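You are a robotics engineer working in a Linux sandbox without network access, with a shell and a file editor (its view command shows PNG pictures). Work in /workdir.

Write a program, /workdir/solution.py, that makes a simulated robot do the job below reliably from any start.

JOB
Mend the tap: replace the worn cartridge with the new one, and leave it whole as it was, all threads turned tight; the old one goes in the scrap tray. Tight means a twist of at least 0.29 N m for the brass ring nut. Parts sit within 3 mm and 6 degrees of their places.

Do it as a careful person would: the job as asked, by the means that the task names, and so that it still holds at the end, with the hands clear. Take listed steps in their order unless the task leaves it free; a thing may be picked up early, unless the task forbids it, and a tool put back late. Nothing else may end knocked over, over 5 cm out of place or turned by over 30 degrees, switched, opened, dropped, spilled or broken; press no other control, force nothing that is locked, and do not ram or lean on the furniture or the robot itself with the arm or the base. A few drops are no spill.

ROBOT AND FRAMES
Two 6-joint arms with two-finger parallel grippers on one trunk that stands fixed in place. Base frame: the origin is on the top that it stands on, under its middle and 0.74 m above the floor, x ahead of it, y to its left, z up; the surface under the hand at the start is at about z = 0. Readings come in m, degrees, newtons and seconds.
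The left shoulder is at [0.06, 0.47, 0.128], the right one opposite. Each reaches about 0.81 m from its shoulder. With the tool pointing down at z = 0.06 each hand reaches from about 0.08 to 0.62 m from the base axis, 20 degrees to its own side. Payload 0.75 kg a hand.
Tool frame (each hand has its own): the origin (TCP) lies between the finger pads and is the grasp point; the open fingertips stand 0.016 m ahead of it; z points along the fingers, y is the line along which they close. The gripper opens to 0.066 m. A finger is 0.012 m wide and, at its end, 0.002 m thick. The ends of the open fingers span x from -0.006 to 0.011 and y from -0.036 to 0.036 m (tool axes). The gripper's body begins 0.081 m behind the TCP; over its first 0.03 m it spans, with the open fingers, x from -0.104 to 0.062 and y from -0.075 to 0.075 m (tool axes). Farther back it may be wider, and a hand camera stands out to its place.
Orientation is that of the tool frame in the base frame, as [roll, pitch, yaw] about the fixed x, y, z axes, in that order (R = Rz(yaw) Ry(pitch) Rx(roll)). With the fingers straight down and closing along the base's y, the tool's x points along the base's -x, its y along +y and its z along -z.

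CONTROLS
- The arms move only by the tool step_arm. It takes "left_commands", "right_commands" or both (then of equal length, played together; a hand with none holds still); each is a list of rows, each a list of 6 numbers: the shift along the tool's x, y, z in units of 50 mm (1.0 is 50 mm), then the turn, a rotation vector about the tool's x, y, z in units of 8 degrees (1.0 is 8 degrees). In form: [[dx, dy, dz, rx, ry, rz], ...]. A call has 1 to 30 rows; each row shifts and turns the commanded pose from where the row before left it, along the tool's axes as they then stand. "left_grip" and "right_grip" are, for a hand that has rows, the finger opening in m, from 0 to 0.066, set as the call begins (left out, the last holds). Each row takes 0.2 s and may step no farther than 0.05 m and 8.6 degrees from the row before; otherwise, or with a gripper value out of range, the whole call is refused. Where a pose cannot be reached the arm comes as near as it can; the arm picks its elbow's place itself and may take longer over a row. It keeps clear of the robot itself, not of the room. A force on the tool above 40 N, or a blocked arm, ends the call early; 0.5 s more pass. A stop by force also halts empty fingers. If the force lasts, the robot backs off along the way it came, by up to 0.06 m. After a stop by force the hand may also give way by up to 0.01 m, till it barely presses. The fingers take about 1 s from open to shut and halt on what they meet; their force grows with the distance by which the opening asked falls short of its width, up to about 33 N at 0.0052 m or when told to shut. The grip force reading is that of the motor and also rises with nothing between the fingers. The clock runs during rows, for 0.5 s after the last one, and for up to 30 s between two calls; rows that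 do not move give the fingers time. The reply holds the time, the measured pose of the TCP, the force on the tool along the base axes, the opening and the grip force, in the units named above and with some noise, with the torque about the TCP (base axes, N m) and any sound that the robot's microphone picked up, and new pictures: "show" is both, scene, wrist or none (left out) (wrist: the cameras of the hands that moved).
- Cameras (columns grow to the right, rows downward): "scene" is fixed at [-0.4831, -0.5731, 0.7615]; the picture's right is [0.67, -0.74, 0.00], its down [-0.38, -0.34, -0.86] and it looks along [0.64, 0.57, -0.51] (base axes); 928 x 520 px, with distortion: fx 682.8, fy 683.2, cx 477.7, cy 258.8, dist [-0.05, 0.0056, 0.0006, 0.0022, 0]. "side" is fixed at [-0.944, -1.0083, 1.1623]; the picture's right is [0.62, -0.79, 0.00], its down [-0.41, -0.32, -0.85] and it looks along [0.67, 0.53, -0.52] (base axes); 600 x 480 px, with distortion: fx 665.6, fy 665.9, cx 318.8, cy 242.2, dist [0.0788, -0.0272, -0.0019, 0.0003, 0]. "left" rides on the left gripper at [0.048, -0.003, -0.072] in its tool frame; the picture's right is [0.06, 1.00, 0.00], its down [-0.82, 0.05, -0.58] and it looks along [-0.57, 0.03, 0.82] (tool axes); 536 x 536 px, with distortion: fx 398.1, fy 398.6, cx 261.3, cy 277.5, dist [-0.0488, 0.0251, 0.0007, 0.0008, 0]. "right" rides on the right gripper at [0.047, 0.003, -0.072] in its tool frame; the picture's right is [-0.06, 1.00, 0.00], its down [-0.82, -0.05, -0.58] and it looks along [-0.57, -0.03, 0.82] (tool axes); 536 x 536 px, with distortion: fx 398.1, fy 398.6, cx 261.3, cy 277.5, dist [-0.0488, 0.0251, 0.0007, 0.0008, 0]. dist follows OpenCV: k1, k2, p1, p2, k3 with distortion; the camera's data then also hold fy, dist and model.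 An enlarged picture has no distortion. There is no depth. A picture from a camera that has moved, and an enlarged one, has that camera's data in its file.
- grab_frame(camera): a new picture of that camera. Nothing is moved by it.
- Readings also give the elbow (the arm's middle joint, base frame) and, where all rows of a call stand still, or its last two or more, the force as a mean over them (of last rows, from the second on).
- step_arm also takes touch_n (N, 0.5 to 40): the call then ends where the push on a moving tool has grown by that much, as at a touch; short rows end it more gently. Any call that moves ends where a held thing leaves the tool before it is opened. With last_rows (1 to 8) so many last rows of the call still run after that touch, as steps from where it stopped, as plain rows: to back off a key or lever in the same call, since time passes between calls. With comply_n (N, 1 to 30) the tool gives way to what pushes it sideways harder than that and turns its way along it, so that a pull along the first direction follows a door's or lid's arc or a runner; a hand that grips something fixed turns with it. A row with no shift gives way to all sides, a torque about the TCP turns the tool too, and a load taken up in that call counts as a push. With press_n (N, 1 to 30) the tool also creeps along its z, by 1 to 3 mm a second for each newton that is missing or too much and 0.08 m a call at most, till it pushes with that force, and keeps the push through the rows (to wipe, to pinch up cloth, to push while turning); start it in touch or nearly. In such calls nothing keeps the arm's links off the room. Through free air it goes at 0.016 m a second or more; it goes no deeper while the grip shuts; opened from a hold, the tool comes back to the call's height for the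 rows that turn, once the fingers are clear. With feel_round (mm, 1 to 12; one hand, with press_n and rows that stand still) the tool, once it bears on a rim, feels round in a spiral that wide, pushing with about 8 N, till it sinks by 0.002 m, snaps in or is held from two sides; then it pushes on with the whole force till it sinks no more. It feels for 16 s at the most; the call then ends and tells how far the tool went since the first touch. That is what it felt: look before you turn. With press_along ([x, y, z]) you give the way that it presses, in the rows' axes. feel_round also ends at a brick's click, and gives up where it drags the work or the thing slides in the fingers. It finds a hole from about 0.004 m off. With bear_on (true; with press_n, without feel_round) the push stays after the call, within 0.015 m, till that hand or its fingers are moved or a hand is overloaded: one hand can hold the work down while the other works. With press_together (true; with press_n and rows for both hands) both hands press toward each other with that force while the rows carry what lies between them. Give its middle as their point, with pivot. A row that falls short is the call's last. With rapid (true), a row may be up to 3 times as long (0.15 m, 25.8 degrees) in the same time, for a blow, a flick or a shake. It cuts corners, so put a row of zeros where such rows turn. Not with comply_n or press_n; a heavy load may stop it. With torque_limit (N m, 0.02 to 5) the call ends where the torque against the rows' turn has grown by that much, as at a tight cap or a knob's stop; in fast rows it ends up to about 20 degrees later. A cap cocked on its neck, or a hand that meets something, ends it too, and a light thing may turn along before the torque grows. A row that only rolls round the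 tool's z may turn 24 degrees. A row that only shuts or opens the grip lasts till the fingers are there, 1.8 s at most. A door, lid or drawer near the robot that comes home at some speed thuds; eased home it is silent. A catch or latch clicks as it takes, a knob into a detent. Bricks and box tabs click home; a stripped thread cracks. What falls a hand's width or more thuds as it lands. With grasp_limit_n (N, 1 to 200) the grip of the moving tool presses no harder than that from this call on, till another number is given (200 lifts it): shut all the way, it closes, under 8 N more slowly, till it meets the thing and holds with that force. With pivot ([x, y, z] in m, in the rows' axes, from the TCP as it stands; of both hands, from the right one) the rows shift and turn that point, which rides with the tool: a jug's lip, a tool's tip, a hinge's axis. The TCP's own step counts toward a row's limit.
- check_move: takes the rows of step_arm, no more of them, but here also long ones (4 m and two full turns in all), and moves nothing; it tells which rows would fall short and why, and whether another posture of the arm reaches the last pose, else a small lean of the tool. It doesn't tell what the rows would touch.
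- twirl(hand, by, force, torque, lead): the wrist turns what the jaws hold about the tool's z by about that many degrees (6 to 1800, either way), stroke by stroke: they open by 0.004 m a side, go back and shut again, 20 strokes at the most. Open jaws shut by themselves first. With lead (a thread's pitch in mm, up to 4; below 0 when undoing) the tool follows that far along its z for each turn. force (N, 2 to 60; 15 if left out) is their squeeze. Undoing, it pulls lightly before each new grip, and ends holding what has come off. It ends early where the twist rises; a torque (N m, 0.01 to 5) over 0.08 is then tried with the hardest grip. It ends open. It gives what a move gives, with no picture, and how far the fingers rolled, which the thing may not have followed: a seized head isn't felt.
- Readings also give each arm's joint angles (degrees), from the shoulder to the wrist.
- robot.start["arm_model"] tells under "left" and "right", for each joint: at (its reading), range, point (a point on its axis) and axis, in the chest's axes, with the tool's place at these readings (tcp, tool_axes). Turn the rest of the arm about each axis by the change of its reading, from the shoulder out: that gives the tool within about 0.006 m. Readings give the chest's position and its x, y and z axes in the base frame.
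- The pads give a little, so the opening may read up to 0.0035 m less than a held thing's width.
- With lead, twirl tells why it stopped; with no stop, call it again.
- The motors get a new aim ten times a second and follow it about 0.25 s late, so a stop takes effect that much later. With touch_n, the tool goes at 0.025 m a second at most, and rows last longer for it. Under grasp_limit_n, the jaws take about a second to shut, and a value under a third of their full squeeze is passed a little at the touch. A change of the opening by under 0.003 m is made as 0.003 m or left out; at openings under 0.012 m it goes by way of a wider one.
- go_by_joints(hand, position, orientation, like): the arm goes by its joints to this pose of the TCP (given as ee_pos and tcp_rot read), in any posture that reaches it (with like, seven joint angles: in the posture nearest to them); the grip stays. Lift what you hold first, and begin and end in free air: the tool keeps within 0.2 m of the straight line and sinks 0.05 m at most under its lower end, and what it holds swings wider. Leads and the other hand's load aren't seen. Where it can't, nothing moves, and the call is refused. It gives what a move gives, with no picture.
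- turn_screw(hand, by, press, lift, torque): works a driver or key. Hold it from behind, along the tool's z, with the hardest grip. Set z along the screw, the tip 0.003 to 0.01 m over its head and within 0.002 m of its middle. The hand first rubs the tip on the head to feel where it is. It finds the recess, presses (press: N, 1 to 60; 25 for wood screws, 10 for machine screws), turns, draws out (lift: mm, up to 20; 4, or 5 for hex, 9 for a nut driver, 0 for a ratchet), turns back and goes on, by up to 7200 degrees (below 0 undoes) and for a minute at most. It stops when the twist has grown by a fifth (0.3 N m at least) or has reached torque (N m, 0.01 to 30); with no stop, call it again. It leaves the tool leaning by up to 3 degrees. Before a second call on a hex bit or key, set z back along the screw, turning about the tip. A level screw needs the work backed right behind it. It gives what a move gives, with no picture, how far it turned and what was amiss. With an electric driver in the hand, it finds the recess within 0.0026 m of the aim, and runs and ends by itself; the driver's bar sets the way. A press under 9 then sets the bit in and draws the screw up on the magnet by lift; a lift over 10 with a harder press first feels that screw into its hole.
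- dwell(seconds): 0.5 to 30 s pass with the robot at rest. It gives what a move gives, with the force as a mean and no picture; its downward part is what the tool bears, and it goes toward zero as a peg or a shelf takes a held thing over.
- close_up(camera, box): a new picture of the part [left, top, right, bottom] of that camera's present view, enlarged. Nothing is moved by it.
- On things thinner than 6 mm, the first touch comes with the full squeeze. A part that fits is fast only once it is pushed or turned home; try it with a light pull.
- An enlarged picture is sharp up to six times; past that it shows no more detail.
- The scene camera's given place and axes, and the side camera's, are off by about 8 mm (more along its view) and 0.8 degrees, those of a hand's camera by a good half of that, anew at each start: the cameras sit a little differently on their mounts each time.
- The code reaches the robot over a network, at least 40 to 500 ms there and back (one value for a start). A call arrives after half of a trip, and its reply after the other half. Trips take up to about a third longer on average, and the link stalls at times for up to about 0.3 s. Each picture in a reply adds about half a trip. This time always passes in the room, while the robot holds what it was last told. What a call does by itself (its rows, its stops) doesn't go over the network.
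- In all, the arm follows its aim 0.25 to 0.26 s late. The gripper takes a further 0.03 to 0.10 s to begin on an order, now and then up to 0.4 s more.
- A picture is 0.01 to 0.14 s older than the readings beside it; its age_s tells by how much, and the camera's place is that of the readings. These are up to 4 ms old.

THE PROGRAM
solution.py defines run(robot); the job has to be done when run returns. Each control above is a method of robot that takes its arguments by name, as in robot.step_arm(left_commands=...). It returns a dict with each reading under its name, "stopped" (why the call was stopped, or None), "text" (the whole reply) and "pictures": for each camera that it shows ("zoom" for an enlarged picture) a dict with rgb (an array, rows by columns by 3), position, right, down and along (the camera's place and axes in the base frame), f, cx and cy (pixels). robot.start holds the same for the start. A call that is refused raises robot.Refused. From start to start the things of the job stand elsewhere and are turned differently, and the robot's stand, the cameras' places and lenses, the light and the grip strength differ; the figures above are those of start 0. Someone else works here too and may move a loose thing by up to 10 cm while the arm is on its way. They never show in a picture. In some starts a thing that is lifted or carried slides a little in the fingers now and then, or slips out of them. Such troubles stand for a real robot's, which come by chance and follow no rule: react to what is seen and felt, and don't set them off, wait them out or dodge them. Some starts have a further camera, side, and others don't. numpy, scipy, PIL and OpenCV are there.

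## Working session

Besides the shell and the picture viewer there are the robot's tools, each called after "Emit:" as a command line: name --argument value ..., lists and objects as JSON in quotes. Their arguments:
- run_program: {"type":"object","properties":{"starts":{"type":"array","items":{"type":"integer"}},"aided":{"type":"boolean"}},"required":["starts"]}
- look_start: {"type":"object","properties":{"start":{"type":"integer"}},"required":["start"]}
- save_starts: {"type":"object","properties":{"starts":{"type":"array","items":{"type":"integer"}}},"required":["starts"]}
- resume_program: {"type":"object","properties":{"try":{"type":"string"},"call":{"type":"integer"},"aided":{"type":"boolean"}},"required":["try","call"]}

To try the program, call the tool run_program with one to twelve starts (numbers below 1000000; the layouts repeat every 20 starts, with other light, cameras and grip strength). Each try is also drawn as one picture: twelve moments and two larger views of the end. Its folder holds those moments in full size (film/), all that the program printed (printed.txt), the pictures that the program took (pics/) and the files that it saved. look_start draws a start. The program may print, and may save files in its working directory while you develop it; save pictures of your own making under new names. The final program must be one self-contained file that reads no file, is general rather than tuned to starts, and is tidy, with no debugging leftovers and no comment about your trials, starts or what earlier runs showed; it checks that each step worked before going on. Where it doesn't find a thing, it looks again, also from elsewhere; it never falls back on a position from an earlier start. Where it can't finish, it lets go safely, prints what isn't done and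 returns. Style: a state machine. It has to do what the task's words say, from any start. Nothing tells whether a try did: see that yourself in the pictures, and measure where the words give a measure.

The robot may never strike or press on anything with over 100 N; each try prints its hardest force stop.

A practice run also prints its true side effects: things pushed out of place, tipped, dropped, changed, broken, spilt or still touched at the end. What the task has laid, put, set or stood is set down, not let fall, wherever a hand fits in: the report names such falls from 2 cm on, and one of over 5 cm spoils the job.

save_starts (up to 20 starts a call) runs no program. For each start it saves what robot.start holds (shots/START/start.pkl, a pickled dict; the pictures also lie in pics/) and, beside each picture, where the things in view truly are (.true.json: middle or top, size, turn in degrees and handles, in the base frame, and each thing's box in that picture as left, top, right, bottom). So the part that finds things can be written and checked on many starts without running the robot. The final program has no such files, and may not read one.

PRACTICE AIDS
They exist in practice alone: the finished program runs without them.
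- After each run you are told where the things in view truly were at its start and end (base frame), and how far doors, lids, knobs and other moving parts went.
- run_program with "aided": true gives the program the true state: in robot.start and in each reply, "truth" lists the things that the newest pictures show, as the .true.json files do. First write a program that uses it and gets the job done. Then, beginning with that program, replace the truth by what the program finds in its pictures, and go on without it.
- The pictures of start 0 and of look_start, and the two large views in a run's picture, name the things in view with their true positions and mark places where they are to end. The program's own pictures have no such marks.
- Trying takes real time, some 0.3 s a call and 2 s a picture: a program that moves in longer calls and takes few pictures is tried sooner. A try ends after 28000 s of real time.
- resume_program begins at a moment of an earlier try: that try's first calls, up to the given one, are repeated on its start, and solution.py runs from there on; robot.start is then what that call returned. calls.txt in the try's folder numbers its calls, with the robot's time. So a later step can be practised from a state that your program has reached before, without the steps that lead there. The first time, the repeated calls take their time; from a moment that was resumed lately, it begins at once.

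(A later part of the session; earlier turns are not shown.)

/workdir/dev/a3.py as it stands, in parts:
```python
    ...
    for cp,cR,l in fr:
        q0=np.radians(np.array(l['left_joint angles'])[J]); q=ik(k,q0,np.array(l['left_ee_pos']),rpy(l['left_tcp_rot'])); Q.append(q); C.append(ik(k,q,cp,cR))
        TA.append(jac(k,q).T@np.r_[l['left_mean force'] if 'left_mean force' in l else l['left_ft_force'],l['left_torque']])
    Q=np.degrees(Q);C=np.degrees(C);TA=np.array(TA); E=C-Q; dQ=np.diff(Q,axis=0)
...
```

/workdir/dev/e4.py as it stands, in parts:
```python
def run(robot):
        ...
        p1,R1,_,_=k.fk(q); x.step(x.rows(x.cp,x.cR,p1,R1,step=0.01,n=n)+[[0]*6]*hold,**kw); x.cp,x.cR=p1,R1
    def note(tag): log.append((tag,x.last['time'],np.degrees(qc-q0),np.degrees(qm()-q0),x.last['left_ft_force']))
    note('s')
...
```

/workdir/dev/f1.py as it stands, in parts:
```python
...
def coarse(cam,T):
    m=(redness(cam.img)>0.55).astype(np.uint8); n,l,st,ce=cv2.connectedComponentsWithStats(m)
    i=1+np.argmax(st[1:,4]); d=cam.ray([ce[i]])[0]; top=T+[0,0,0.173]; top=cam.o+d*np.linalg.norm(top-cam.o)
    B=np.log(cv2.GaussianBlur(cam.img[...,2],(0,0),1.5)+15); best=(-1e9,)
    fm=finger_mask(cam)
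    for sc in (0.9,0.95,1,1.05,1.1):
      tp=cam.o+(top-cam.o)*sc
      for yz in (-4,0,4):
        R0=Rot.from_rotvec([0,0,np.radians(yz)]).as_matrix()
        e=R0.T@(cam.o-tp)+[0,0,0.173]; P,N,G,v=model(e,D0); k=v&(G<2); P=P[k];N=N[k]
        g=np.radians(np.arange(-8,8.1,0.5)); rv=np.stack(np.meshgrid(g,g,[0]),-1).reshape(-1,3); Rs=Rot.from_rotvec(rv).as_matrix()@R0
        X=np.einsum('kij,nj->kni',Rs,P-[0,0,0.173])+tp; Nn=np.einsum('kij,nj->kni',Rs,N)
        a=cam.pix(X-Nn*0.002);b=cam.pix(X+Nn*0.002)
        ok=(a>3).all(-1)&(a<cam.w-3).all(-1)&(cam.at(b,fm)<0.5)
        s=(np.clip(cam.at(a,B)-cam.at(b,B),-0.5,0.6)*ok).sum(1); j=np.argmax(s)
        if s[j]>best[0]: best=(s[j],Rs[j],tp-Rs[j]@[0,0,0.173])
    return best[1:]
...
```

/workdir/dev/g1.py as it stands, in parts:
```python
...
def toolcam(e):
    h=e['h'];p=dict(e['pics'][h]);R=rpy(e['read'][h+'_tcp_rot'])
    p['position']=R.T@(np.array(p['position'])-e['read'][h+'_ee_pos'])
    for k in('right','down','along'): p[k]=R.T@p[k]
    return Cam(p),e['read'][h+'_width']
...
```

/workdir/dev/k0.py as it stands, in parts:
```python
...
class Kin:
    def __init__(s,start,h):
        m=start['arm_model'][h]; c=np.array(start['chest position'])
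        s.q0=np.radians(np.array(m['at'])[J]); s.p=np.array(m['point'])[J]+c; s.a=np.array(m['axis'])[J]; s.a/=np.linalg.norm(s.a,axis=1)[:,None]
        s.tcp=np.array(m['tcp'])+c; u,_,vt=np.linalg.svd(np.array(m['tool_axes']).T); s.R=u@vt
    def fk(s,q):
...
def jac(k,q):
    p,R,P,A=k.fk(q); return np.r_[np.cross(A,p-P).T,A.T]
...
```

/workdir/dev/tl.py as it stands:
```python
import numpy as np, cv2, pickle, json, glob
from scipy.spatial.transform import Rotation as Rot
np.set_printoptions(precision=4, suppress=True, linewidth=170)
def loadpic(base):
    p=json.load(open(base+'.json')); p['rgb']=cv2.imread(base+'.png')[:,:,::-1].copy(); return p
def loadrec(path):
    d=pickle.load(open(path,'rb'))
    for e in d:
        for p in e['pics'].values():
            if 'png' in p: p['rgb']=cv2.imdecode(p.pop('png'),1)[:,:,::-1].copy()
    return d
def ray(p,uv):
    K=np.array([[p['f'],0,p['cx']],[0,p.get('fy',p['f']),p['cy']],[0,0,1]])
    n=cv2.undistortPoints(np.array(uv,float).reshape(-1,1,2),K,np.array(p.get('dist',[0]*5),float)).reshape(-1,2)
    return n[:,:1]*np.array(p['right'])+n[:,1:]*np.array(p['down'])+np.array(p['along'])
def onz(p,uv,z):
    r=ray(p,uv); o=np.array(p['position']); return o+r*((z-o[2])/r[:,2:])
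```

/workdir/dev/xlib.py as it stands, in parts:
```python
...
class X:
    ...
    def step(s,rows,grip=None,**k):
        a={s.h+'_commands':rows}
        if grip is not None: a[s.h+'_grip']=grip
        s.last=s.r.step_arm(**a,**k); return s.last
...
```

View /tmp/a.png

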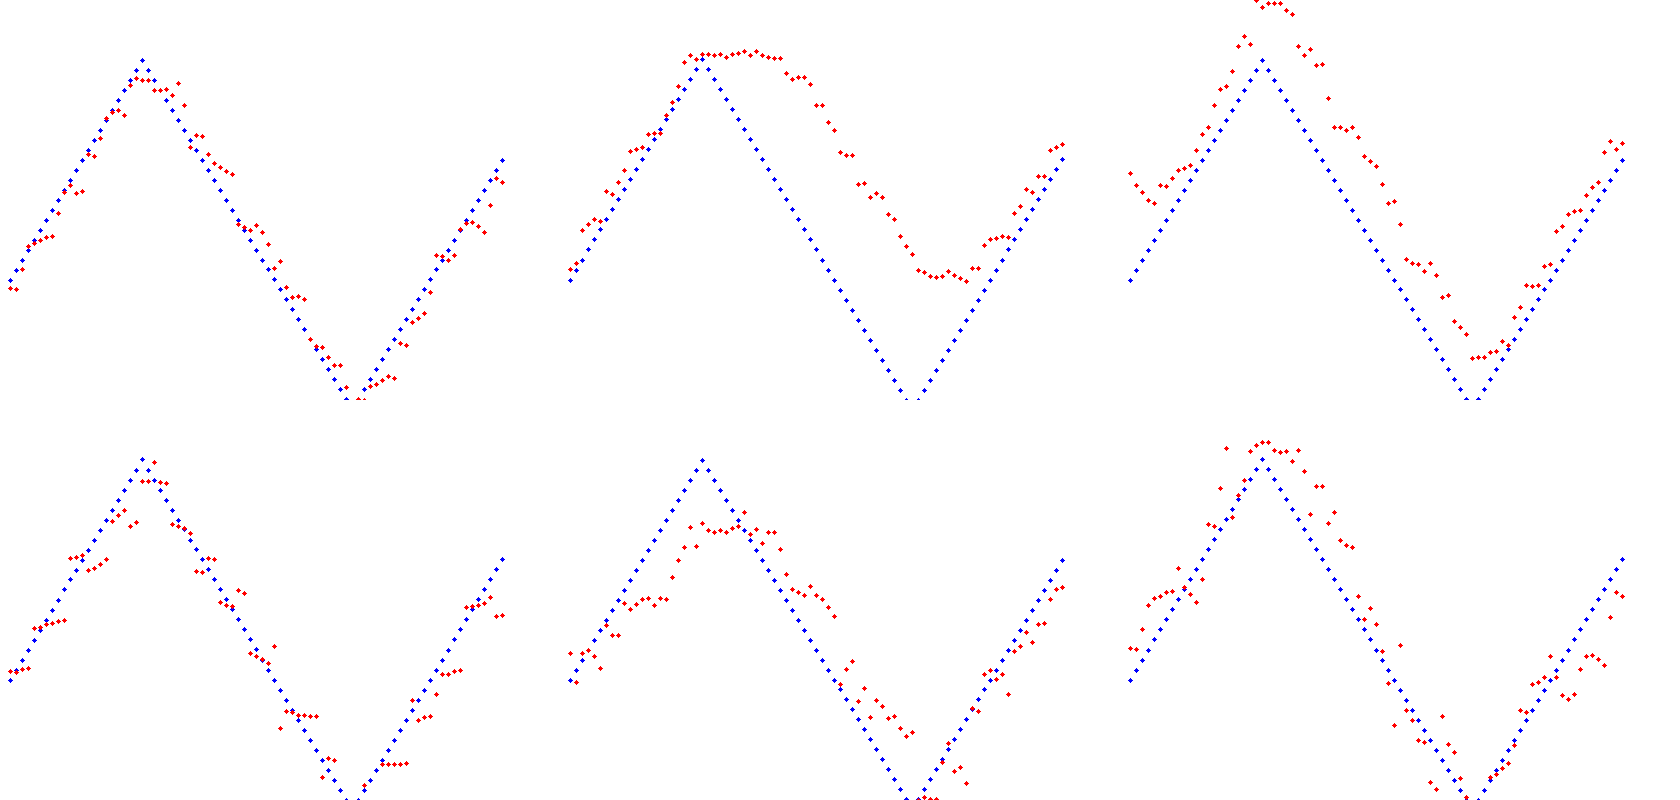

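```bash
cd /workdir/dev; cat > m1_geo.py <<'E'
import cv2
import numpy as np
from scipy.optimize import least_squares
from scipy.spatial.transform import Rotation

DEG = np.pi / 180
UP = np.array([0.0, 0.0, 1.0])


class Trouble(Exception):
    """A step did not work and could not be put right."""


# ---------------------------------------------------------------- poses

def unit(v):
    return v / (np.linalg.norm(v, axis=-1, keepdims=True) + 1e-15)


def norm(v):
    return float(np.linalg.norm(v))


def turn(rotvec):
    return Rotation.from_rotvec(rotvec).as_matrix()


def turn_of(matrix):
    return Rotation.from_matrix(matrix).as_rotvec()


def wrap(angle):
    return (angle + np.pi) % (2 * np.pi) - np.pi


def frame(position=(0, 0, 0), axes=None):
    pose = np.eye(4)
    pose[:3, 3] = position
    if axes is not None:
        pose[:3, :3] = axes
    return pose


def inverse(pose):
    return frame(-pose[:3, :3].T @ pose[:3, 3], pose[:3, :3].T)


def apply(pose, points):
    return np.asarray(points) @ pose[:3, :3].T + pose[:3, 3]


def nudge(step):
    """The pose of a shift step[:3] and a rotation vector step[3:]."""
    return frame(step[:3], turn(step[3:]))


def step_of(pose):
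    return np.r_[pose[:3, 3], turn_of(pose[:3, :3])]


def raised(pose, height):
    return frame(UP * height) @ pose


def upright(position, yaw=0.0):
    return frame(position, turn(UP * yaw))


def yaw_of(pose):
    return np.arctan2(pose[1, 0], pose[0, 0])


def hand_down(position, heading, lean=0.0):
    """Tool pose with the camera looking toward `heading`, the fingers leaning that way by `lean`."""
    return frame(position, turn(UP * heading) @ turn([0, np.pi - lean, 0]))


def heading_of(tool):
    return np.arctan2(-tool[0, 1], tool[1, 1])


def toward(heading):
    return np.array([np.cos(heading), np.sin(heading), 0.0])


def lean_of(pose):
    return np.arccos(min(1.0, abs(pose[2, 2])))


def between(start, end, share):
    swing = turn_of(end[:3, :3] @ start[:3, :3].T)
    return frame(start[:3, 3] + share * (end[:3, 3] - start[:3, 3]), turn(swing * share) @ start[:3, :3])


def rigid(matrix):
    left, _, right = np.linalg.svd(matrix)
    return left @ right


def jacobian(function, point, steps):
    base = function(point)
    return np.array([(function(point + step) - base) / norm(step) for step in np.diag(steps)]).T


E
cat > m2_arm.py <<'E'
# ---------------------------------------------------------------- arms

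JOINTS = [0, 1, 3, 4, 5, 6]
STICTION = np.array([0.10, 0.58, 0.38, 0.15, 0.22, 0.12]) * DEG   # half width of each joint's dead band
STIFFNESS = np.array([400.0, 230.0, 200.0, 100.0, 100.0, 20.0])   # N m / rad
LINK_MASSES = (0.8, 0.65, 0.7)
OPEN = 0.066
STILL = [0.0] * 6

# Spread of what is calibrated per arm: six joint offsets and three joint compliances.
ARM_SPREAD = np.r_[np.array([1, 2, 3, 3, 3, 7]) * DEG, np.array([0.3, 0.6, 1.5]) * DEG]


class Chain:
    """Kinematics of one arm."""

    def __init__(self, start, hand):
        model = start["arm_model"][hand]
        chest = frame(start["chest position"], rigid(np.array(start["chest axes"]).T))
        self.home = np.array(model["at"])[JOINTS] * DEG
        self.limits = np.array(model["range"])[JOINTS] * DEG
        self.points = apply(chest, np.array(model["point"])[JOINTS])
        self.axes = unit(np.array(model["axis"])[JOINTS] @ chest[:3, :3].T)
        self.tool = chest @ frame(model["tcp"], rigid(np.array(model["tool_axes"]).T))
        self.shoulder = self.points[1]
        self.hand_length = norm(self.tool[:3, 3] - self.points[4])
        self.span = norm(self.points[2] - self.points[1]) + norm(self.points[4] - self.points[2])

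    def links(self, q):
        pose, points, axes = np.eye(4), [], []
        for point, axis, swing in zip(self.points, self.axes, turn(self.axes * (q - self.home)[:, None])):
            points.append(apply(pose, point))
            axes.append(pose[:3, :3] @ axis)
            pose = pose @ frame(point - swing @ point, swing)
        return pose @ self.tool, np.array(points), np.array(axes)

    def pose(self, q):
        return self.links(q)[0]

    def rates(self, q):
        pose, points, axes = self.links(q)
        return np.r_[np.cross(axes, pose[:3, 3] - points).T, axes.T]

    def joints(self, target, q):
        for _ in range(30):
            pose = self.pose(q)
            miss = np.r_[target[:3, 3] - pose[:3, 3], turn_of(target[:3, :3] @ pose[:3, :3].T)]
            if norm(miss) < 1e-5:
                break
            rates = self.rates(q)
            step = np.linalg.solve(rates.T @ rates + 1e-5 * np.eye(6), rates.T @ miss)
            q = q + step / max(1.0, norm(step) / 0.4)
        return q

    def weight(self, q):
        """Gravity's torque on each joint."""
        pose, points, axes = self.links(q)
        middles = (0.3 * points[1] + 0.7 * points[2], (points[2] + points[4]) / 2, (points[4] + pose[:3, 3]) / 2)
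        torque = np.zeros(6)
        for last, mass, middle in zip((1, 2, 4), LINK_MASSES, middles):
            share = (axes * np.cross(middle - points, -9.81 * mass * UP)).sum(1)
            torque[:last + 1] += share[:last + 1]
        return torque

    def stretch(self, tool):
        """How far the wrist would be from the shoulder, as a share of the arm's length."""
        return norm(tool[:3, 3] - self.hand_length * tool[:3, 2] - self.shoulder) / self.span

    def heading(self, point):
        return np.arctan2(point[1] - self.shoulder[1], point[0] - self.shoulder[0])


class Arm:
    """One arm, driven in the true frame: its readings are corrected by the calibration."""

    def __init__(self, robot, hand):
        self.robot, self.hand = robot, hand
        self.chain = Chain(robot.start, hand)
        self.errors = np.zeros(len(ARM_SPREAD))
        self.local = np.eye(4)
        self.mount = None
        self.q = self.chain.home
        self.read(robot.start)
        self.aim = self.q.copy()
        self.droop = np.zeros(6)

    def read(self, reply):
        self.reply = reply
        angles = np.array(reply[self.hand + "_tcp_rot"]) * DEG
        self.reading = frame(reply[self.hand + "_ee_pos"], Rotation.from_euler("xyz", angles).as_matrix())
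        self.q = self.chain.joints(self.reading, np.array(reply[self.hand + "_joint angles"])[JOINTS] * DEG)
        self.width = reply[self.hand + "_width"]
        self.force = np.array(reply.get(self.hand + "_mean force", reply[self.hand + "_ft_force"]))
        return reply

    @staticmethod
    def bend(errors, weight):
        return errors[:6] + np.r_[0, errors[6], errors[7], 0, errors[8], 0] * weight

    def pose_at(self, q):
        return self.local @ self.chain.pose(q + self.bend(self.errors, self.chain.weight(q)))

    @property
    def pose(self):
        return self.pose_at(self.q)

    def joints_for(self, target, near):
        bend = self.bend(self.errors, self.chain.weight(near))
        true = self.chain.joints(inverse(self.local) @ target, near + bend)
        for _ in range(2):
            bend = self.bend(self.errors, self.chain.weight(true - bend))
        return true - bend

    def neutral(self, q):
        """The aim at which no joint at q strains against its friction."""
        return q - self.chain.weight(q) * np.array([0, 0.18, 0.17, 0, 0, 0]) * DEG + self.droop

    def send(self, aims, grip=None, hold=0, **options):
        """Play joint aims as rows; returns why the call was stopped, if it was."""
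        rows, last = [], self.chain.pose(self.aim)
        for aim in aims:
            goal = self.chain.pose(aim)
            step = step_of(inverse(last) @ goal)
            count = int(max(norm(step[:3]) / 0.048, norm(step[3:]) / (8.4 * DEG))) + 1
            poses = [between(last, goal, i / count) for i in range(count + 1)]
            rows += [(step_of(inverse(a) @ b) / np.repeat([0.05, 8 * DEG], 3)).tolist()
                     for a, b in zip(poses, poses[1:])]
            last = goal
        rows += [STILL] * hold
        if grip is not None:
            options[self.hand + "_grip"] = float(grip)
        for first in range(0, len(rows), 30):
            options[self.hand + "_commands"] = rows[first:first + 30]
            stopped = self.read(self.robot.step_arm(**options))["stopped"]
            if stopped:
                self.forget_aim()
                return stopped
        if len(aims):
            self.aim = aims[-1]
        return None

    def forget_aim(self):
        self.droop = np.zeros(6)
        self.aim = self.neutral(self.q)

    def path(self, targets, stride):
        """Joint angles along straight lines from the present pose through the targets."""
        last, path = self.pose, [self.q]
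        for target in targets:
            swing = wrap(heading_of(target) - self.chain.heading(target[:3, 3])) \
                - wrap(heading_of(last) - self.chain.heading(last[:3, 3])) \
                + wrap(self.chain.heading(target[:3, 3]) - self.chain.heading(last[:3, 3]))
            level = frame(target[:3, 3], turn(-UP * swing) @ target[:3, :3])
            gap = step_of(inverse(last) @ level)
            count = int(max(norm(gap[:3]) / stride, (norm(gap[3:]) + abs(swing)) / (7.5 * DEG))) + 1
            for share in np.arange(1, count + 1) / count:
                pose = between(last, level, share)
                path.append(self.joints_for(frame(pose[:3, 3], turn(UP * swing * share) @ pose[:3, :3]), path[-1]))
            last = target
        return np.array(path)

    def follow(self, path, hold=1, learn=True, **options):
        """Drive along a joint path, leading each joint by its dead band."""
        aims, side = [], np.zeros(6)
        for before, q in zip(path, path[1:]):
            side = np.clip(side + (q - before) / (0.12 * DEG), -1, 1)
            aims.append(self.neutral(q) + side * STICTION)
        stopped = self.send(aims, hold=hold, **options)
        if learn and not stopped:
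            lag = self.aim - self.neutral(self.q)
            moved = (abs(self.q - path[0]) > 0.15 * DEG) & (abs(side) > 0.9)
            self.droop += np.where(moved, 0.6 * (lag - side * STICTION), lag - np.clip(lag, -STICTION, STICTION))
        return stopped

    def move(self, *targets, stride=0.025, **options):
        return self.follow(self.path(targets, stride), **options)

    def miss(self, target, reach=0.0):
        """Sideways, vertical and angular distance to a target, of the point `reach` ahead of the TCP."""
        pose = self.pose
        gap = apply(pose, UP * reach) - apply(target, UP * reach)
        return norm(gap[:2]), abs(gap[2]), norm(turn_of(target[:3, :3] @ pose[:3, :3].T))

    def settle(self, target, within=0.0005, reach=0.0, tries=8):
        """Correct until the tool is at the target; says whether it got there."""
        for _ in range(tries):
            side, height, angle = self.miss(target, reach)
            if side < within and height < 2 * within + 0.0003 and angle < 0.4 * DEG + 10 * within:
                return True
            if self.move(target, stride=0.01):
                return False
        return self.miss(target, reach)[0] < 2 * within

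    def relax(self):
        self.send([self.neutral(self.q)])

    def grip(self, opening, **options):
        self.send([], grip=opening, hold=5, **options)


E
cat > m3_cam.py <<'E'
# ---------------------------------------------------------------- pictures

class View:
    """A picture and the pose of its camera (x right, y down, z along)."""

    def __init__(self, picture):
        axes = rigid(np.array([picture["right"], picture["down"], picture["along"]], float).T)
        self.pose = frame(picture["position"], axes)
        self.focal = np.array([picture["f"], picture.get("fy", picture["f"])], float)
        self.centre = np.array([picture["cx"], picture["cy"]], float)
        self.dist = np.array(picture.get("dist", np.zeros(5)), float)
        self.rgb = np.asarray(picture["rgb"]).astype(np.float32)
        self.size = np.array(self.rgb.shape[1::-1])
        self.hidden = np.zeros(self.rgb.shape[:2], np.float32)

    def project(self, points):
        """Pixels of points given in the camera's own frame."""
        flat = points[..., :2] / np.maximum(points[..., 2:], 1e-3)
        x, y = flat[..., 0], flat[..., 1]
        k1, k2, p1, p2, k3 = self.dist
        r2 = np.minimum(x * x + y * y, 2.0)
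        bulge = 1 + r2 * (k1 + r2 * (k2 + r2 * k3))
        bent = [x * bulge + 2 * p1 * x * y + p2 * (r2 + 2 * x * x), y * bulge + p1 * (r2 + 2 * y * y) + 2 * p2 * x * y]
        return np.stack(bent, -1) * self.focal + self.centre

    def pixels(self, points):
        return self.project(apply(inverse(self.pose), points))

    def rays(self, pixels):
        matrix = np.array([[self.focal[0], 0, self.centre[0]], [0, self.focal[1], self.centre[1]], [0, 0, 1]])
        flat = cv2.undistortPoints(np.array(pixels, float).reshape(-1, 1, 2), matrix, self.dist).reshape(-1, 2)
        return unit(np.c_[flat, np.ones(len(flat))] @ self.pose[:3, :3].T)

    def on_level(self, pixels, height):
        rays, eye = self.rays(pixels), self.pose[:3, 3]
        return eye + rays * (height - eye[2]) / np.minimum(rays[:, 2:], -1e-3)

    def sample(self, image, pixels):
        grid = pixels.reshape(-1, pixels.shape[-2], 2).astype(np.float32)
        values = np.concatenate([cv2.remap(image, part[..., 0], part[..., 1], cv2.INTER_LINEAR,
                                           borderMode=cv2.BORDER_REPLICATE)
                                 for part in np.array_split(grid, len(grid) // 30000 + 1)])
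        return values.reshape(pixels.shape[:-1] + image.shape[2:])

    def shows(self, pixels, margin=3):
        inside = ((pixels > margin) & (pixels < self.size - 1 - margin)).all(-1)
        return inside & (self.sample(self.hidden, pixels) < 0.5)

    def across(self, pixels, normals, reach):
        """Colours along each normal in half-pixel steps, smoothed along the edge."""
        steps = np.arange(-reach, reach + 0.01, 0.5)
        lines = pixels[:, None] + steps[None, :, None] * normals[:, None]
        along = normals[:, None, ::-1] * [1, -1]
        return steps, sum(self.sample(self.rgb, lines + k * along) for k in (-1.5, -0.5, 0.5, 1.5)) / 4


E
cat > m4_fit.py <<'E'
# ---------------------------------------------------------------- outlines

# How an edge shows: the colour weights that fall from inside to outside; ANY is any change of colour.
PALE, RED, BLUE, BRASS, DARK, ANY = range(6)
CONTRAST = np.array([[0, 0, 1], [1, -1, 0], [-0.7, 0, 0.7], [0.5, 0.3, -0.8], [-1, 0, 0], [0, 0, 0]])


class Edges:
    """Points on a model's edges, their outward normals and how each shows."""

    def __init__(self, points, normals, kinds):
        self.points, self.normals = points, normals
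        self.kinds = np.broadcast_to(kinds, len(points))

    def __add__(self, other):
        return Edges(np.r_[self.points, other.points], np.r_[self.normals, other.normals],
                     np.r_[self.kinds, other.kinds])

    def only(self, keep):
        return Edges(self.points[keep], self.normals[keep], self.kinds[keep])

    def moved(self, pose):
        return Edges(apply(pose, self.points), self.normals @ pose[:3, :3].T, self.kinds)


NO_EDGES = Edges(np.zeros((0, 3)), np.zeros((0, 3)), ANY)


def line_edges(eye, start, end, outward, count, kind, rounding=0.0):
    start, end = np.array(start, float), np.array(end, float)
    normal = unit(np.cross(end - start, eye - start))
    normal *= np.sign(normal @ outward)
    points = start + np.linspace(0, 1, count)[:, None] * (end - start) + rounding * normal
    return Edges(points, np.tile(normal, (count, 1)), kind)


def circle_edges(eye, radius, height, kind, count=48):
    angles = np.arange(count) * 2 * np.pi / count
    outward = np.c_[np.cos(angles), np.sin(angles), 0 * angles]
    points = outward * radius + UP * height
    normals = unit(np.cross(np.cross(UP, outward), eye - points))
    return Edges(points, normals * np.sign((normals * outward).sum(1))[:, None], kind)


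def flank_edges(eye, radius, bottom, top, kind, count=8):
    """The two straight outlines of an upright cylinder."""
    edges, distance = NO_EDGES, norm(eye[:2])
    if distance > 1.2 * radius:
        for side in (-1, 1):
            outward = toward(np.arctan2(eye[1], eye[0]) + side * np.arccos(radius / distance))
            edges += line_edges(eye, outward * radius + UP * bottom, outward * radius + UP * top, outward, count, kind)
    return edges


def behind_cylinder(points, eye, radius, bottom, top):
    ray = eye - points
    a = (ray[:, :2] ** 2).sum(1) + 1e-12
    b = (points[:, :2] * ray[:, :2]).sum(1)
    room = b * b - a * ((points[:, :2] ** 2).sum(1) - radius ** 2)
    root = np.sqrt(np.maximum(room, 0))
    ends = (np.array([[bottom], [top]]) - points[:, 2]) / (ray[:, 2] + 1e-12)
    first = np.maximum(np.maximum((-b - root) / a, ends.min(0)), 0)
    last = np.minimum(np.minimum((-b + root) / a, ends.max(0)), 1)
    return (room > 0) & (last > first)


def behind_box(points, eye, low, high):
    ends = (np.array([low, high])[:, None] - points) / (eye - points + 1e-12)
    return np.minimum(ends.max(0).min(1), 1) > np.maximum(ends.min(0).max(1), 0)


def edge_strength(view, edges, reach):
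    """For edges in the camera's frame: pixels, picture normals, offsets along these and the strength at each."""
    pixels = view.project(edges.points)
    normals = unit(view.project(edges.points + 1e-4 * edges.normals) - pixels)
    steps, colours = view.across(pixels, normals, reach + 1)
    change = colours[:, :-2] - colours[:, 2:]
    strength = np.where((edges.kinds == ANY)[:, None], np.linalg.norm(change, axis=2) / 1.7,
                        np.einsum("nsc,nc->ns", change, CONTRAST[edges.kinds]))
    return pixels, normals, steps[1:-1], strength / (colours[:, 1:-1].mean(2) + 40)


def nearest_edges(view, edges, reach):
    """Where each edge point is seen: the strongest step within reach, nearer ones preferred."""
    pixels, normals, steps, strength = edge_strength(view, edges, reach)
    middle = strength[:, 1:-1]
    peaks = (middle >= strength[:, :-2]) & (middle > strength[:, 2:])
    merit = np.where(peaks, np.minimum(middle, 0.25), 0) * np.exp(-(steps[1:-1] / reach) ** 2)
    best, rows = merit.argmax(1) + 1, np.arange(len(pixels))
    a, b, c = (strength[rows, best + k] for k in (-1, 0, 1))
    offsets = steps[best] + 0.25 * np.clip((a - c) / (a - 2 * b + c - 1e-9), -1, 1)
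    weights = np.clip((b - 0.02) / 0.08, 0, 1) * (merit.max(1) > 0)
    return pixels + offsets[:, None] * normals, normals, weights


class Fit:
    """A model's pose in a camera's frame, fitted to the picture's edges under a Gaussian prior.

    `outline(eye)` gives the model's visible edges; `spread` is the prior's covariance for a nudge of `expected`.
    """

    NOISE = 0.6

    def __init__(self, view, outline, expected, spread, start=None, reaches=(6, 4, 2.5, 2)):
        whiten = np.linalg.cholesky(np.linalg.inv(spread)).T
        step = np.zeros(6) if start is None else step_of(inverse(expected) @ start)
        self.knowledge, self.share, self.count = np.zeros((6, 6)), 0.0, 0
        for reach in reaches:
            pose = expected @ nudge(step)
            edges = outline(inverse(pose)[:3, 3])
            if len(edges.points):
                edges = edges.only(view.shows(view.project(apply(pose, edges.points))))
            if len(edges.points) < 8:
                break
            seen, normals, weights = nearest_edges(view, edges.moved(pose), reach)

            def misses(trial):
                return ((view.project(apply(expected @ nudge(trial), edges.points)) - seen) * normals).sum(1)

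            rates = jacobian(misses, step, [1e-5] * 6)
            for scale in (reach / 2, reach / 3, reach / 4, reach / 5):
                miss = misses(step)
                trust = weights / (1 + (miss / scale) ** 2) ** 2 / max(self.NOISE, scale) ** 2
                self.knowledge = rates.T @ (rates * trust[:, None])
                step = step - np.linalg.solve(self.knowledge + whiten.T @ whiten,
                                              rates.T @ (miss * trust) + whiten.T @ whiten @ step)
            good = (abs(misses(step)) < 0.8) & (weights > 0.25)
            self.share, self.count = good.mean(), int(good.sum())
            self.edges, self.seen, self.good = edges, seen, good
        self.pose = expected @ nudge(step)
        self.surprise = norm(whiten @ step)
        self.spread = np.linalg.inv(self.knowledge + whiten.T @ whiten)


def sweep(view, edges, poses, gap):
    """How well the edges show at each of many poses in the camera's frame; `gap` is the blur in pixels."""
    blurred = cv2.GaussianBlur(view.rgb, (0, 0), gap / 2)
    points = np.einsum("kij,nj->kni", poses[:, :3, :3], edges.points) + poses[:, None, :3, 3]
    pixels = view.project(points)
    normals = unit(view.project(points + 1e-4 * np.einsum("kij,nj->kni", poses[:, :3, :3], edges.normals)) - pixels)
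    inner, outer = view.sample(blurred, pixels - gap * normals), view.sample(blurred, pixels + gap * normals)
    strength = np.where(edges.kinds == ANY, np.linalg.norm(inner - outer, axis=2) / 1.7,
                        np.einsum("knc,nc->kn", inner - outer, CONTRAST[edges.kinds]))
    strength = np.clip(strength / ((inner + outer).mean(2) / 2 + 40), -0.2, 0.3)
    return (strength * view.shows(pixels)).mean(1) / 0.3


def grid(*ranges):
    return np.stack(np.meshgrid(*ranges, indexing="ij"), -1).reshape(-1, len(ranges))


def nudges(steps):
    poses = np.tile(np.eye(4), (len(steps), 1, 1))
    poses[:, :3, 3], poses[:, :3, :3] = steps[:, :3], turn(steps[:, 3:])
    return poses


def spread_of(shift, angle):
    return np.diag(np.r_[np.broadcast_to(shift, 3), np.broadcast_to(angle, 3)] ** 2)


# ---------------------------------------------------------------- the fingers, in the tool frame

TIP = 0.016


def finger_lines(width):
    """One finger's three outlines as (start, end, outward); the other finger is its mirror image."""
    y = width / 2 - 0.0002
    back, flank = np.array([-0.0003, y, TIP]), np.array([0.00966, y + 0.0018, TIP])
    return ((back + 0.002 * np.array([-0.371, 0.1047, -1]), back + 0.04 * np.array([-0.371, 0.1047, -1]), [-0.3, -1, 0]),
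            ([0.0012, y, TIP], [0.0096, y + 0.0002, TIP + 0.0003], [0, -1, 0.3]),
            (flank + 0.001 * np.array([0.197, 0.4446, -1]), flank + 0.014 * np.array([0.197, 0.4446, -1]), [1, 0.3, 1]))


def finger_outline(width):
    def outline(eye):
        edges = NO_EDGES
        for mirror in (np.array([1, -1, 1]), np.array([1, 1, 1])):
            for (start, end, outward), count in zip(finger_lines(width), (16, 8, 12)):
                edges += line_edges(eye, start * mirror, end * mirror, outward * mirror, count, DARK)
        return edges
    return outline


def hide_fingers(view, mount, width):
    for mirror in (np.array([1, -1, 1]), np.array([1, 1, 1])):
        (back, low, _), (tip, front, _), (flank, high, _) = finger_lines(width)
        corners = np.array([back + 1.6 * (low - back), [-0.0006, width / 2, TIP], [0.0114, width / 2, TIP],
                            [0.0114, width / 2 + 0.002, TIP], flank + 3 * (high - flank)])
        pixels = view.project(apply(inverse(mount), corners * mirror))
        far = [[pixels[-1, 0] + 400 * mirror[1], pixels[-1, 1]], [pixels[-1, 0] + 400 * mirror[1], 2000],
               [pixels[0, 0], 2000]]
        cv2.fillPoly(view.hidden, [np.round(np.r_[pixels, far]).astype(np.int32)], 1.0)
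    view.hidden = cv2.dilate(view.hidden, np.ones((9, 9), np.uint8))


def find_mount(view, given, width):
    """The camera's true pose in the tool frame, from the fingers' outlines; None where they are not made out."""
    outline, shifts = finger_outline(width), np.arange(-0.015, 0.0151, 0.001)
    expected = inverse(given)
    edges = outline(given[:3, 3])
    poses = expected @ nudges(grid(shifts, shifts, shifts, [0], [0], [0]))
    best = poses[sweep(view, edges.only(slice(0, None, 2)), poses, 4).argmax()]
    fit = Fit(view, outline, expected, spread_of(0.006, 0.3 * DEG), best)
    return inverse(fit.pose) if fit.share > 0.7 else None


E
cat > t1.py <<'E'
from tl import *
src=''.join(open(f).read() for f in('m1_geo.py','m2_arm.py','m3_cam.py','m4_fit.py')); exec(src)
class Fake:
    def __init__(s,st): s.start=st
for s in range(20):
    st=pickle.load(open(f'../shots/{s}/start.pkl','rb')); o=[]
    for h in('left','right'):
        a=Arm(Fake(st),h); v=View(st['pictures'][h]); g=inverse(a.reading)@v.pose; m=find_mount(v,g,a.width)
        o.append(None if m is None else np.r_[(m[:3,3]-g[:3,3])*1000,turn_of(m[:3,:3]@g[:3,:3].T)/DEG].round(1))
    if s<6 or o[0] is None or o[1] is None: print(s,*o)
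a=Arm(Fake(st),'left')
for q in ([57,4.5,85.2,0,91.5,1.6],[54.9,19.4,64.5,0,97,0]): print(a.chain.weight(np.array(q)*DEG))
hide_fingers(v,m,0.066); im=v.rgb[:,:,::-1].copy(); im[...,1]+=v.hidden*60; cv2.imwrite('/tmp/a.png',im)
E
time python3 t1.py
```

```text
0 [ 0.7  2.   4.8 -0.3  0.2  0.5] [ 3.   5.7 -7.8 -0.2  0.1  0.2]
1 [-3.3  5.   3.1  0.2  0.1 -0.6] [-6.4  2.6 -2.3 -0.1  0.2  0.3]
2 [ 7.2  1.9 -6.8 -0.2 -0.1 -0.4] [-5.3 -0.   3.8  0.1  0.4  0.2]
3 [-0.9  0.1 -4.5 -0.2  0.1 -0.2] [-4.5 -3.9 -0.4  0.3 -0.  -0.4]
4 [ 3.3  1.3  8.8 -0.5  0.3  0. ] [-4.2  1.5  0.3  0.3 -0.1  0.1]
5 [-3.8 -4.9  6.  -0.   0.2 -0.2] [ 6.4 -1.9 -0.7  0.3  0.   0.3]
10 None [ 3.4 -4.4 -4.2  0.3  0.2 -0. ]
[ 0.      4.5558  3.0018 -0.     -0.014   0.    ]
[ 0.      5.9088  2.9884 -0.     -0.0104  0.    ][ WARN:0@14.317] global loadsave.cpp:1063 imwrite_ Unsupported depth image for selected encoder is fallbacked to CV_8U.

real	0m14.458s
user	0m14.314s
sys	0m0.557s
```

```bash
cd /workdir/dev; cat > t2.py <<'E'
from tl import *
src=''.join(open(f).read() for f in('m1_geo.py','m2_arm.py','m3_cam.py','m4_fit.py')); exec(src)
class Fake:
    def __init__(s,st): s.start=st
st=pickle.load(open(f'../shots/0/start.pkl','rb')); a=Arm(Fake(st),'left'); g0=inverse(a.reading)@View(st['pictures']['left']).pose
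for run,sl in(('004_start0',slice(0,14,2)),('005_start0',slice(5,None))):
  for e in loadrec(f'../runs/{run}/rec.pkl')[sl]:
    a.read(e['read']); v=View(e['pics']['left']); g=inverse(a.reading)@v.pose; m=find_mount(v,g0,a.width)
    print(np.r_[(g[:3,3]-g0[:3,3])*1000,turn_of(g[:3,:3]@g0[:3,:3].T)/DEG].round(2),None if m is None else np.r_[(m[:3,3]-g0[:3,3])*1000,turn_of(m[:3,:3]@g0[:3,:3].T)/DEG].round(1),a.width)
E
python3 t2.py
```

```text
[-0.09 -0.24  0.01  0.05  0.03 -0.05] [ 0.8  1.8  4.7 -0.4  0.1  0.5] 0.066
[ 0.01 -0.02  0.18 -0.   -0.01 -0.08] [ 0.6  1.8  4.5 -0.4  0.2  0.5] 0.066
[ 1.22 -0.88 -0.04  0.06  0.08 -0.03] [ 0.7  2.   4.6 -0.3  0.2  0.6] 0.066
[ 1.36 -0.82  0.14 -0.03  0.14 -0.09] [ 0.7  2.   4.6 -0.4  0.2  0.6] 0.066
[ 0.03 -0.08  0.08  0.03  0.01 -0.05] [ 0.7  1.9  4.6 -0.4  0.2  0.5] 0.066
[-0.67 -0.31 -0.22  0.1   0.05 -0.07] [ 0.8  1.9  4.6 -0.4  0.1  0.5] 0.066
[-0.85 -1.17 -0.26  0.05  0.01 -0.09] [ 0.6  2.   4.6 -0.3  0.2  0.5] 0.066
[ 1.17 -1.21 -0.06  0.    0.06 -0.09] [ 0.7  1.9  4.6 -0.4  0.2  0.5] 0.066
[ 0.93 -1.16 -0.23  0.04  0.1   0.  ] [ 0.8  1.9  5.  -0.3  0.   0.4] 0.045
[ 1.11 -1.26 -0.05 -0.    0.08 -0.01] [ 0.6  1.6  5.4 -0.4  0.1  0.2] 0.025
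[ 1.16 -1.2  -0.35  0.1   0.08 -0.04] [-0.2  1.6  7.2 -0.5  0.   0.2] 0.0099
[ 0.98 -1.22 -0.13  0.02  0.13 -0.09] [ 0.7  1.9  4.7 -0.4  0.2  0.5] 0.0658
[ 0.56 -1.8  -0.03  0.09  0.09 -0.1 ] [ 0.7  1.9  4.6 -0.4  0.2  0.5] 0.0658
[ 1.17 -1.28 -0.13  0.07  0.13 -0.09] [ 0.8  1.9  4.6 -0.4  0.1  0.6] 0.0658
[ 1.21 -0.85  0.23  0.03  0.07 -0.07] [ 0.7  2.   4.5 -0.4  0.2  0.6] 0.0658
[ 0.66 -0.28 -0.11  0.02  0.03 -0.1 ] [ 0.8  1.8  4.8 -0.3  0.1  0.5] 0.0658
[-0.33  0.05 -0.1   0.03  0.04 -0.06] [ 0.7  1.9  4.5 -0.4  0.2  0.5] 0.0658
[-0.91 -0.53 -0.16  0.1   0.03 -0.06] [ 0.7  2.   4.6 -0.3  0.2  0.5] 0.0658
```

```bash
cd /workdir/dev; cat > m5_cal.py <<'E'
# ---------------------------------------------------------------- calibration on the tap

def carry_over(pose):
    """The matrix that turns a nudge of frame A into the nudge of a frame that sits at `pose` in A."""
    back = inverse(pose)
    axes, cross = back[:3, :3], np.cross(np.eye(3), back[:3, 3])
    return np.block([[axes, cross @ axes], [np.zeros((3, 3)), axes]])


class Survey:
    """Joint errors, camera mounts and the tap's place, solved together from all sights of the tap."""

    SLACK = spread_of(0.0003, 0.08 * DEG)
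    MOUNT_SPREAD = np.r_[[0.0003] * 3, [0.25 * DEG] * 3]
    SIZE = len(ARM_SPREAD) + 6

    def __init__(self, arms, place, yaw):
        self.arms, self.sights = list(arms), []
        self.mounts = {}
        self.prior = np.r_[np.zeros(self.SIZE * len(self.arms)), place[0], place[1], yaw]
        self.scale = np.r_[np.tile(np.r_[ARM_SPREAD, self.MOUNT_SPREAD], len(self.arms)), 0.012, 0.012, 4 * DEG]
        self.values = self.prior.copy()
        self.spread = np.diag(self.scale ** 2)

    @property
    def tap(self):
        return self.tap_for(self.values)

    @staticmethod
    def tap_for(values):
        return upright([values[-3], values[-2], 0], values[-1])

    def share(self, arm, values):
        first = self.SIZE * self.arms.index(arm)
        return values[first:first + self.SIZE]

    def mount_for(self, arm, values):
        return nudge(self.share(arm, values)[-6:] * [1, 1, 1, 0, 0, 0] + np.r_[UP * TIP, 0, 0, 0]) \
            @ frame(axes=turn(self.share(arm, values)[-3:])) @ frame(-UP * TIP) @ self.mounts[arm]

    def seen_from(self, arm, q, weight, values):
        tool = arm.chain.pose(q + Arm.bend(self.share(arm, values), weight))
        return inverse(tool @ self.mount_for(arm, values)) @ self.tap_for(values)

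    def slack(self, arm, seen):
        over = carry_over(arm.mount @ seen)
        return over @ self.SLACK @ over.T

    def expect(self, arm):
        """Where the arm's camera should see the tap now, and the covariance of that."""
        weight = arm.chain.weight(arm.q)
        seen = self.seen_from(arm, arm.q, weight, self.values)
        rates = jacobian(lambda v: step_of(inverse(seen) @ self.seen_from(arm, arm.q, weight, v)),
                         self.values, self.scale * 1e-3)
        return seen, rates @ self.spread @ rates.T + self.slack(arm, seen)

    def add(self, arm, fit):
        doubt = np.linalg.inv(fit.knowledge + np.linalg.inv(spread_of(0.1, 1.0))) + self.slack(arm, fit.pose)
        self.sights.append((arm, arm.q, arm.chain.weight(arm.q), inverse(fit.pose),
                            np.linalg.cholesky(np.linalg.inv(doubt)).T))

        def misses(values):
            return np.concatenate([(values - self.prior) / self.scale] + [
                whiten @ step_of(back @ self.seen_from(who, q, weight, values))
                for who, q, weight, back, whiten in self.sights])

        solution = least_squares(misses, self.values, x_scale=self.scale, loss="soft_l1", f_scale=2.0, max_nfev=6)
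        self.values = solution.x
        self.spread = np.linalg.inv(solution.jac.T @ solution.jac)
        for each in self.mounts:
            each.errors, each.mount = self.share(each, self.values)[:-6], self.mount_for(each, self.values)
            each.local = np.eye(4)


E
cat > m6_tap.py <<'E'
PLATE = (0.055, 0.062, 0.018)


def plate_edges(eye):
    edges, rounding = NO_EDGES, 0.002
    for axis, side in ((0, 1), (0, -1), (1, 1), (1, -1)):
        outward, along = side * np.eye(3)[axis], np.eye(3)[1 - axis] * (PLATE[1 - axis] - 0.006)
        beyond = eye @ outward > PLATE[axis]
        middle = outward * (PLATE[axis] - rounding) + UP * (rounding if beyond else PLATE[2] - rounding)
        edges += line_edges(eye, middle - along, middle + along, outward, 28, PALE, rounding)
    return edges


def tap_outline(top=0.176, button=True):
    def outline(eye):
        edges = plate_edges(eye); P = edges.points
        hidden = behind_cylinder(P, eye, 0.031, 0.02, min(top, 0.14)) | behind_box(P, eye, (-0.128, -0.019, 0.04), (0, 0.019, 0.078))
        if top > 0.15:
            hidden |= behind_cylinder(P, eye, 0.026, 0.14, 0.168) | behind_box(P, eye, (-0.1, -0.015, 0.15), (0, 0.015, 0.177))
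        edges = edges.only(~hidden)
        if button:
            rim = circle_edges(eye, 0.011, 0.1745, RED)
            edges += rim.only(((eye - rim.points)[:, :2] * rim.points[:, :2]).sum(1) < 5e-5)
        return edges
    return outline


def red_blobs(view):
    r, g, b = cv2.GaussianBlur(view.rgb, (0, 0), 0.8).transpose(2, 0, 1)
    count, labels, stats, middles = cv2.connectedComponentsWithStats(((r - np.maximum(g, b)) / (r + 20) > 0.5).astype(np.uint8))
    return [(middles[i], stats[i, 4]) for i in range(1, count) if stats[i, 4] > 20]


def search_tap(view, expected, spread):
    """Coarse search about the red button."""
    top = apply(expected, UP * 0.173)
    middle, _ = min(red_blobs(view), key=lambda b: norm(b[0] - view.project(top)) / b[1] ** 0.5)
    ray = view.rays([middle])[0] @ view.pose[:3, :3]
    tilts = np.arange(-8, 8.1, 0.8) * DEG
    swings = nudges(grid([0], [0], [0], tilts, tilts, np.arange(-15, 16, 3) * DEG))
    best = (-1, None)
    for far in np.arange(-0.02, 0.021, 0.008):
        centre = frame(ray * (norm(top) + far), expected[:3, :3])
        poses = centre @ swings @ frame(-UP * 0.173)
        edges = tap_outline()(inverse(centre @ frame(-UP * 0.173))[:3, 3])
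        score = sweep(view, edges.only(slice(0, None, 2)), poses, 3)
        if score.max() > best[0]: best = (score.max(), poses[score.argmax()])
    return best[1]


def hand_view(arm, picture):
    view = View(picture)
    view.pose = arm.pose @ arm.mount
    hide_fingers(view, arm.mount, arm.width)
    return view


E
cat > t3.py <<'E'
from tl import *
import sys,time
src=''.join(open(f).read() for f in('m1_geo.py','m2_arm.py','m3_cam.py','m4_fit.py','m5_cal.py','m6_tap.py')); exec(src)
class Fake:
    def __init__(s,st): s.start=st
Survey.MOUNT_SPREAD=np.r_[[0.003]*2,0.0003,[0.25*DEG]*3]
for runs in (['004_start0','005_start0'],['004_start2'],['004_start16'],['005_start1'],['005_start9']):
    st=pickle.load(open('../shots/%s/start.pkl'%runs[0].split('start')[1],'rb')); a=Arm(Fake(st),'left'); g0=inverse(a.reading)@View(st['pictures']['left']).pose
    rec=[e for r in runs for e in loadrec(f'../runs/{r}/rec.pkl')[:16] if e['tag']!='f']
    if len(rec)==6: rec=rec[2:]+rec[:2]
    T=[t for t in rec[0]['truth'] if t['name']=='chrome dome'][0]['centre']
    S=Survey([a],T,0.); t0=time.time(); o=[]
    for e in rec:
        a.read(e['read'])
        if a.mount is None: a.mount=S.mounts[a]=find_mount(View(e['pics']['left']),g0,a.width)
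        v=hand_view(a,e['pics']['left']); ex,sp=S.expect(a)
        s0=search_tap(v,ex,sp) if len(S.sights)<3 else None
        f=Fit(v,tap_outline(),ex,sp*4,s0,reaches=(10,6,4,2.5,2)); 
        d=inverse(ex)@f.pose; o.append('%.1f/%.2f/%.2f'%(norm(apply(d,UP*0.17)-UP*0.17)*1000,norm(turn_of(d[:3,:3]))/DEG,f.share))
        S.add(a,f)
    print(runs,' '.join(o)); x=S.values; print('   ',(x[:9]/DEG).round(2),(x[9:12]*1000).round(2),(np.sqrt(np.diag(S.spread))[9:11]*1000).round(2),(x[12:15]/DEG).round(2),(x[-3:-1]-T[:2])*1000,x[-1]/DEG,time.time()-t0)
E
python3 t3.py
```

```text
['004_start0', '005_start0'] 17.8/9.26/1.00 14.4/1.76/0.98 5.0/1.82/0.92 3.9/1.12/0.95 4.6/0.48/0.95 2.5/1.02/0.92 0.5/0.26/0.93 0.7/0.17/1.00 0.5/0.10/1.00 0.5/0.13/1.00 0.8/0.22/0.90 0.7/0.24/1.00 0.3/0.14/0.89 0.4/0.11/1.00 0.3/0.04/0.98 0.6/0.14/0.98 0.4/0.15/0.98 0.3/0.07/0.89 0.5/0.05/0.98 0.2/0.08/1.00 0.3/0.02/0.98 0.2/0.02/1.00
    [-0.19 -0.11  0.26  4.25 -2.22 -8.29  0.01 -0.08  0.07] [-2.04  0.04  0.  ] [0.11 0.1 ] [0.23 0.19 0.01] [ 1.3491 -7.7542] -0.918832035604835 4.531049013137817
['004_start2'] 7.2/8.45/1.00 7.7/0.38/0.97 2.7/0.78/0.93 2.8/0.50/0.96 1.9/0.34/0.99 0.7/0.19/0.94 0.3/0.17/0.94 0.9/0.21/1.00 0.6/0.15/1.00 0.6/0.17/1.00 1.5/0.22/0.94 0.7/0.21/0.93 0.4/0.19/0.94 0.8/0.19/0.94 0.5/0.21/1.00 0.3/0.15/1.00
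    [-0.26  0.23  0.43  0.63  1.36  8.25 -0.07 -0.13  0.11] [-1.97  0.21  0.1 ] [0.18 0.17] [ 0.07  0.19 -0.01] [-5.0423 -0.2623] 0.028249932810493306 3.4550626277923584
['004_start16'] 6.5/2.40/1.00 2.0/1.57/0.98 2.6/1.23/0.94 2.0/0.72/0.94 1.0/0.35/0.99 0.4/0.01/0.92 0.8/0.12/0.94 0.5/0.26/1.00 0.4/0.15/1.00 0.5/0.18/1.00 1.4/0.21/0.75 2.0/0.75/0.86 2.0/0.09/0.88 0.6/0.11/0.88 0.4/0.07/1.00 0.7/0.08/1.00
    [-0.08  0.14  0.12  1.95  0.35  0.95  0.02 -0.16 -0.14] [-2.08  0.38  0.01] [0.17 0.17] [ 0.09  0.3  -0.  ] [-1.3546 -0.534 ] -0.4384692889931119 3.436875581741333
['005_start1'] 6.8/3.27/0.99 5.3/1.87/0.97 5.2/1.05/1.00 2.1/0.76/1.00 1.1/0.30/0.88 0.4/0.09/0.89
    [-0.37  0.07  0.17  1.4   2.2  -0.88  0.01  0.02 -0.  ] [-1.8  -0.05 -0.  ] [0.17 0.15] [ 0.21 -0.01  0.  ] [-7.8559 -1.5384] 0.2933853589535452 1.9126112461090088
['005_start9'] 12.2/4.69/0.84 9.0/3.83/1.00 8.3/2.37/0.99 7.3/1.32/0.97 3.5/0.91/0.91 0.6/0.22/0.88
    [ 0.39 -0.07  0.01 -1.53 -3.14 -3.43  0.   -0.01 -0.01] [-2.18 -0.07  0.  ] [0.18 0.15] [0.06 0.03 0.  ] [10.476   1.2141] -0.36965167199211024 1.9318108558654785
```

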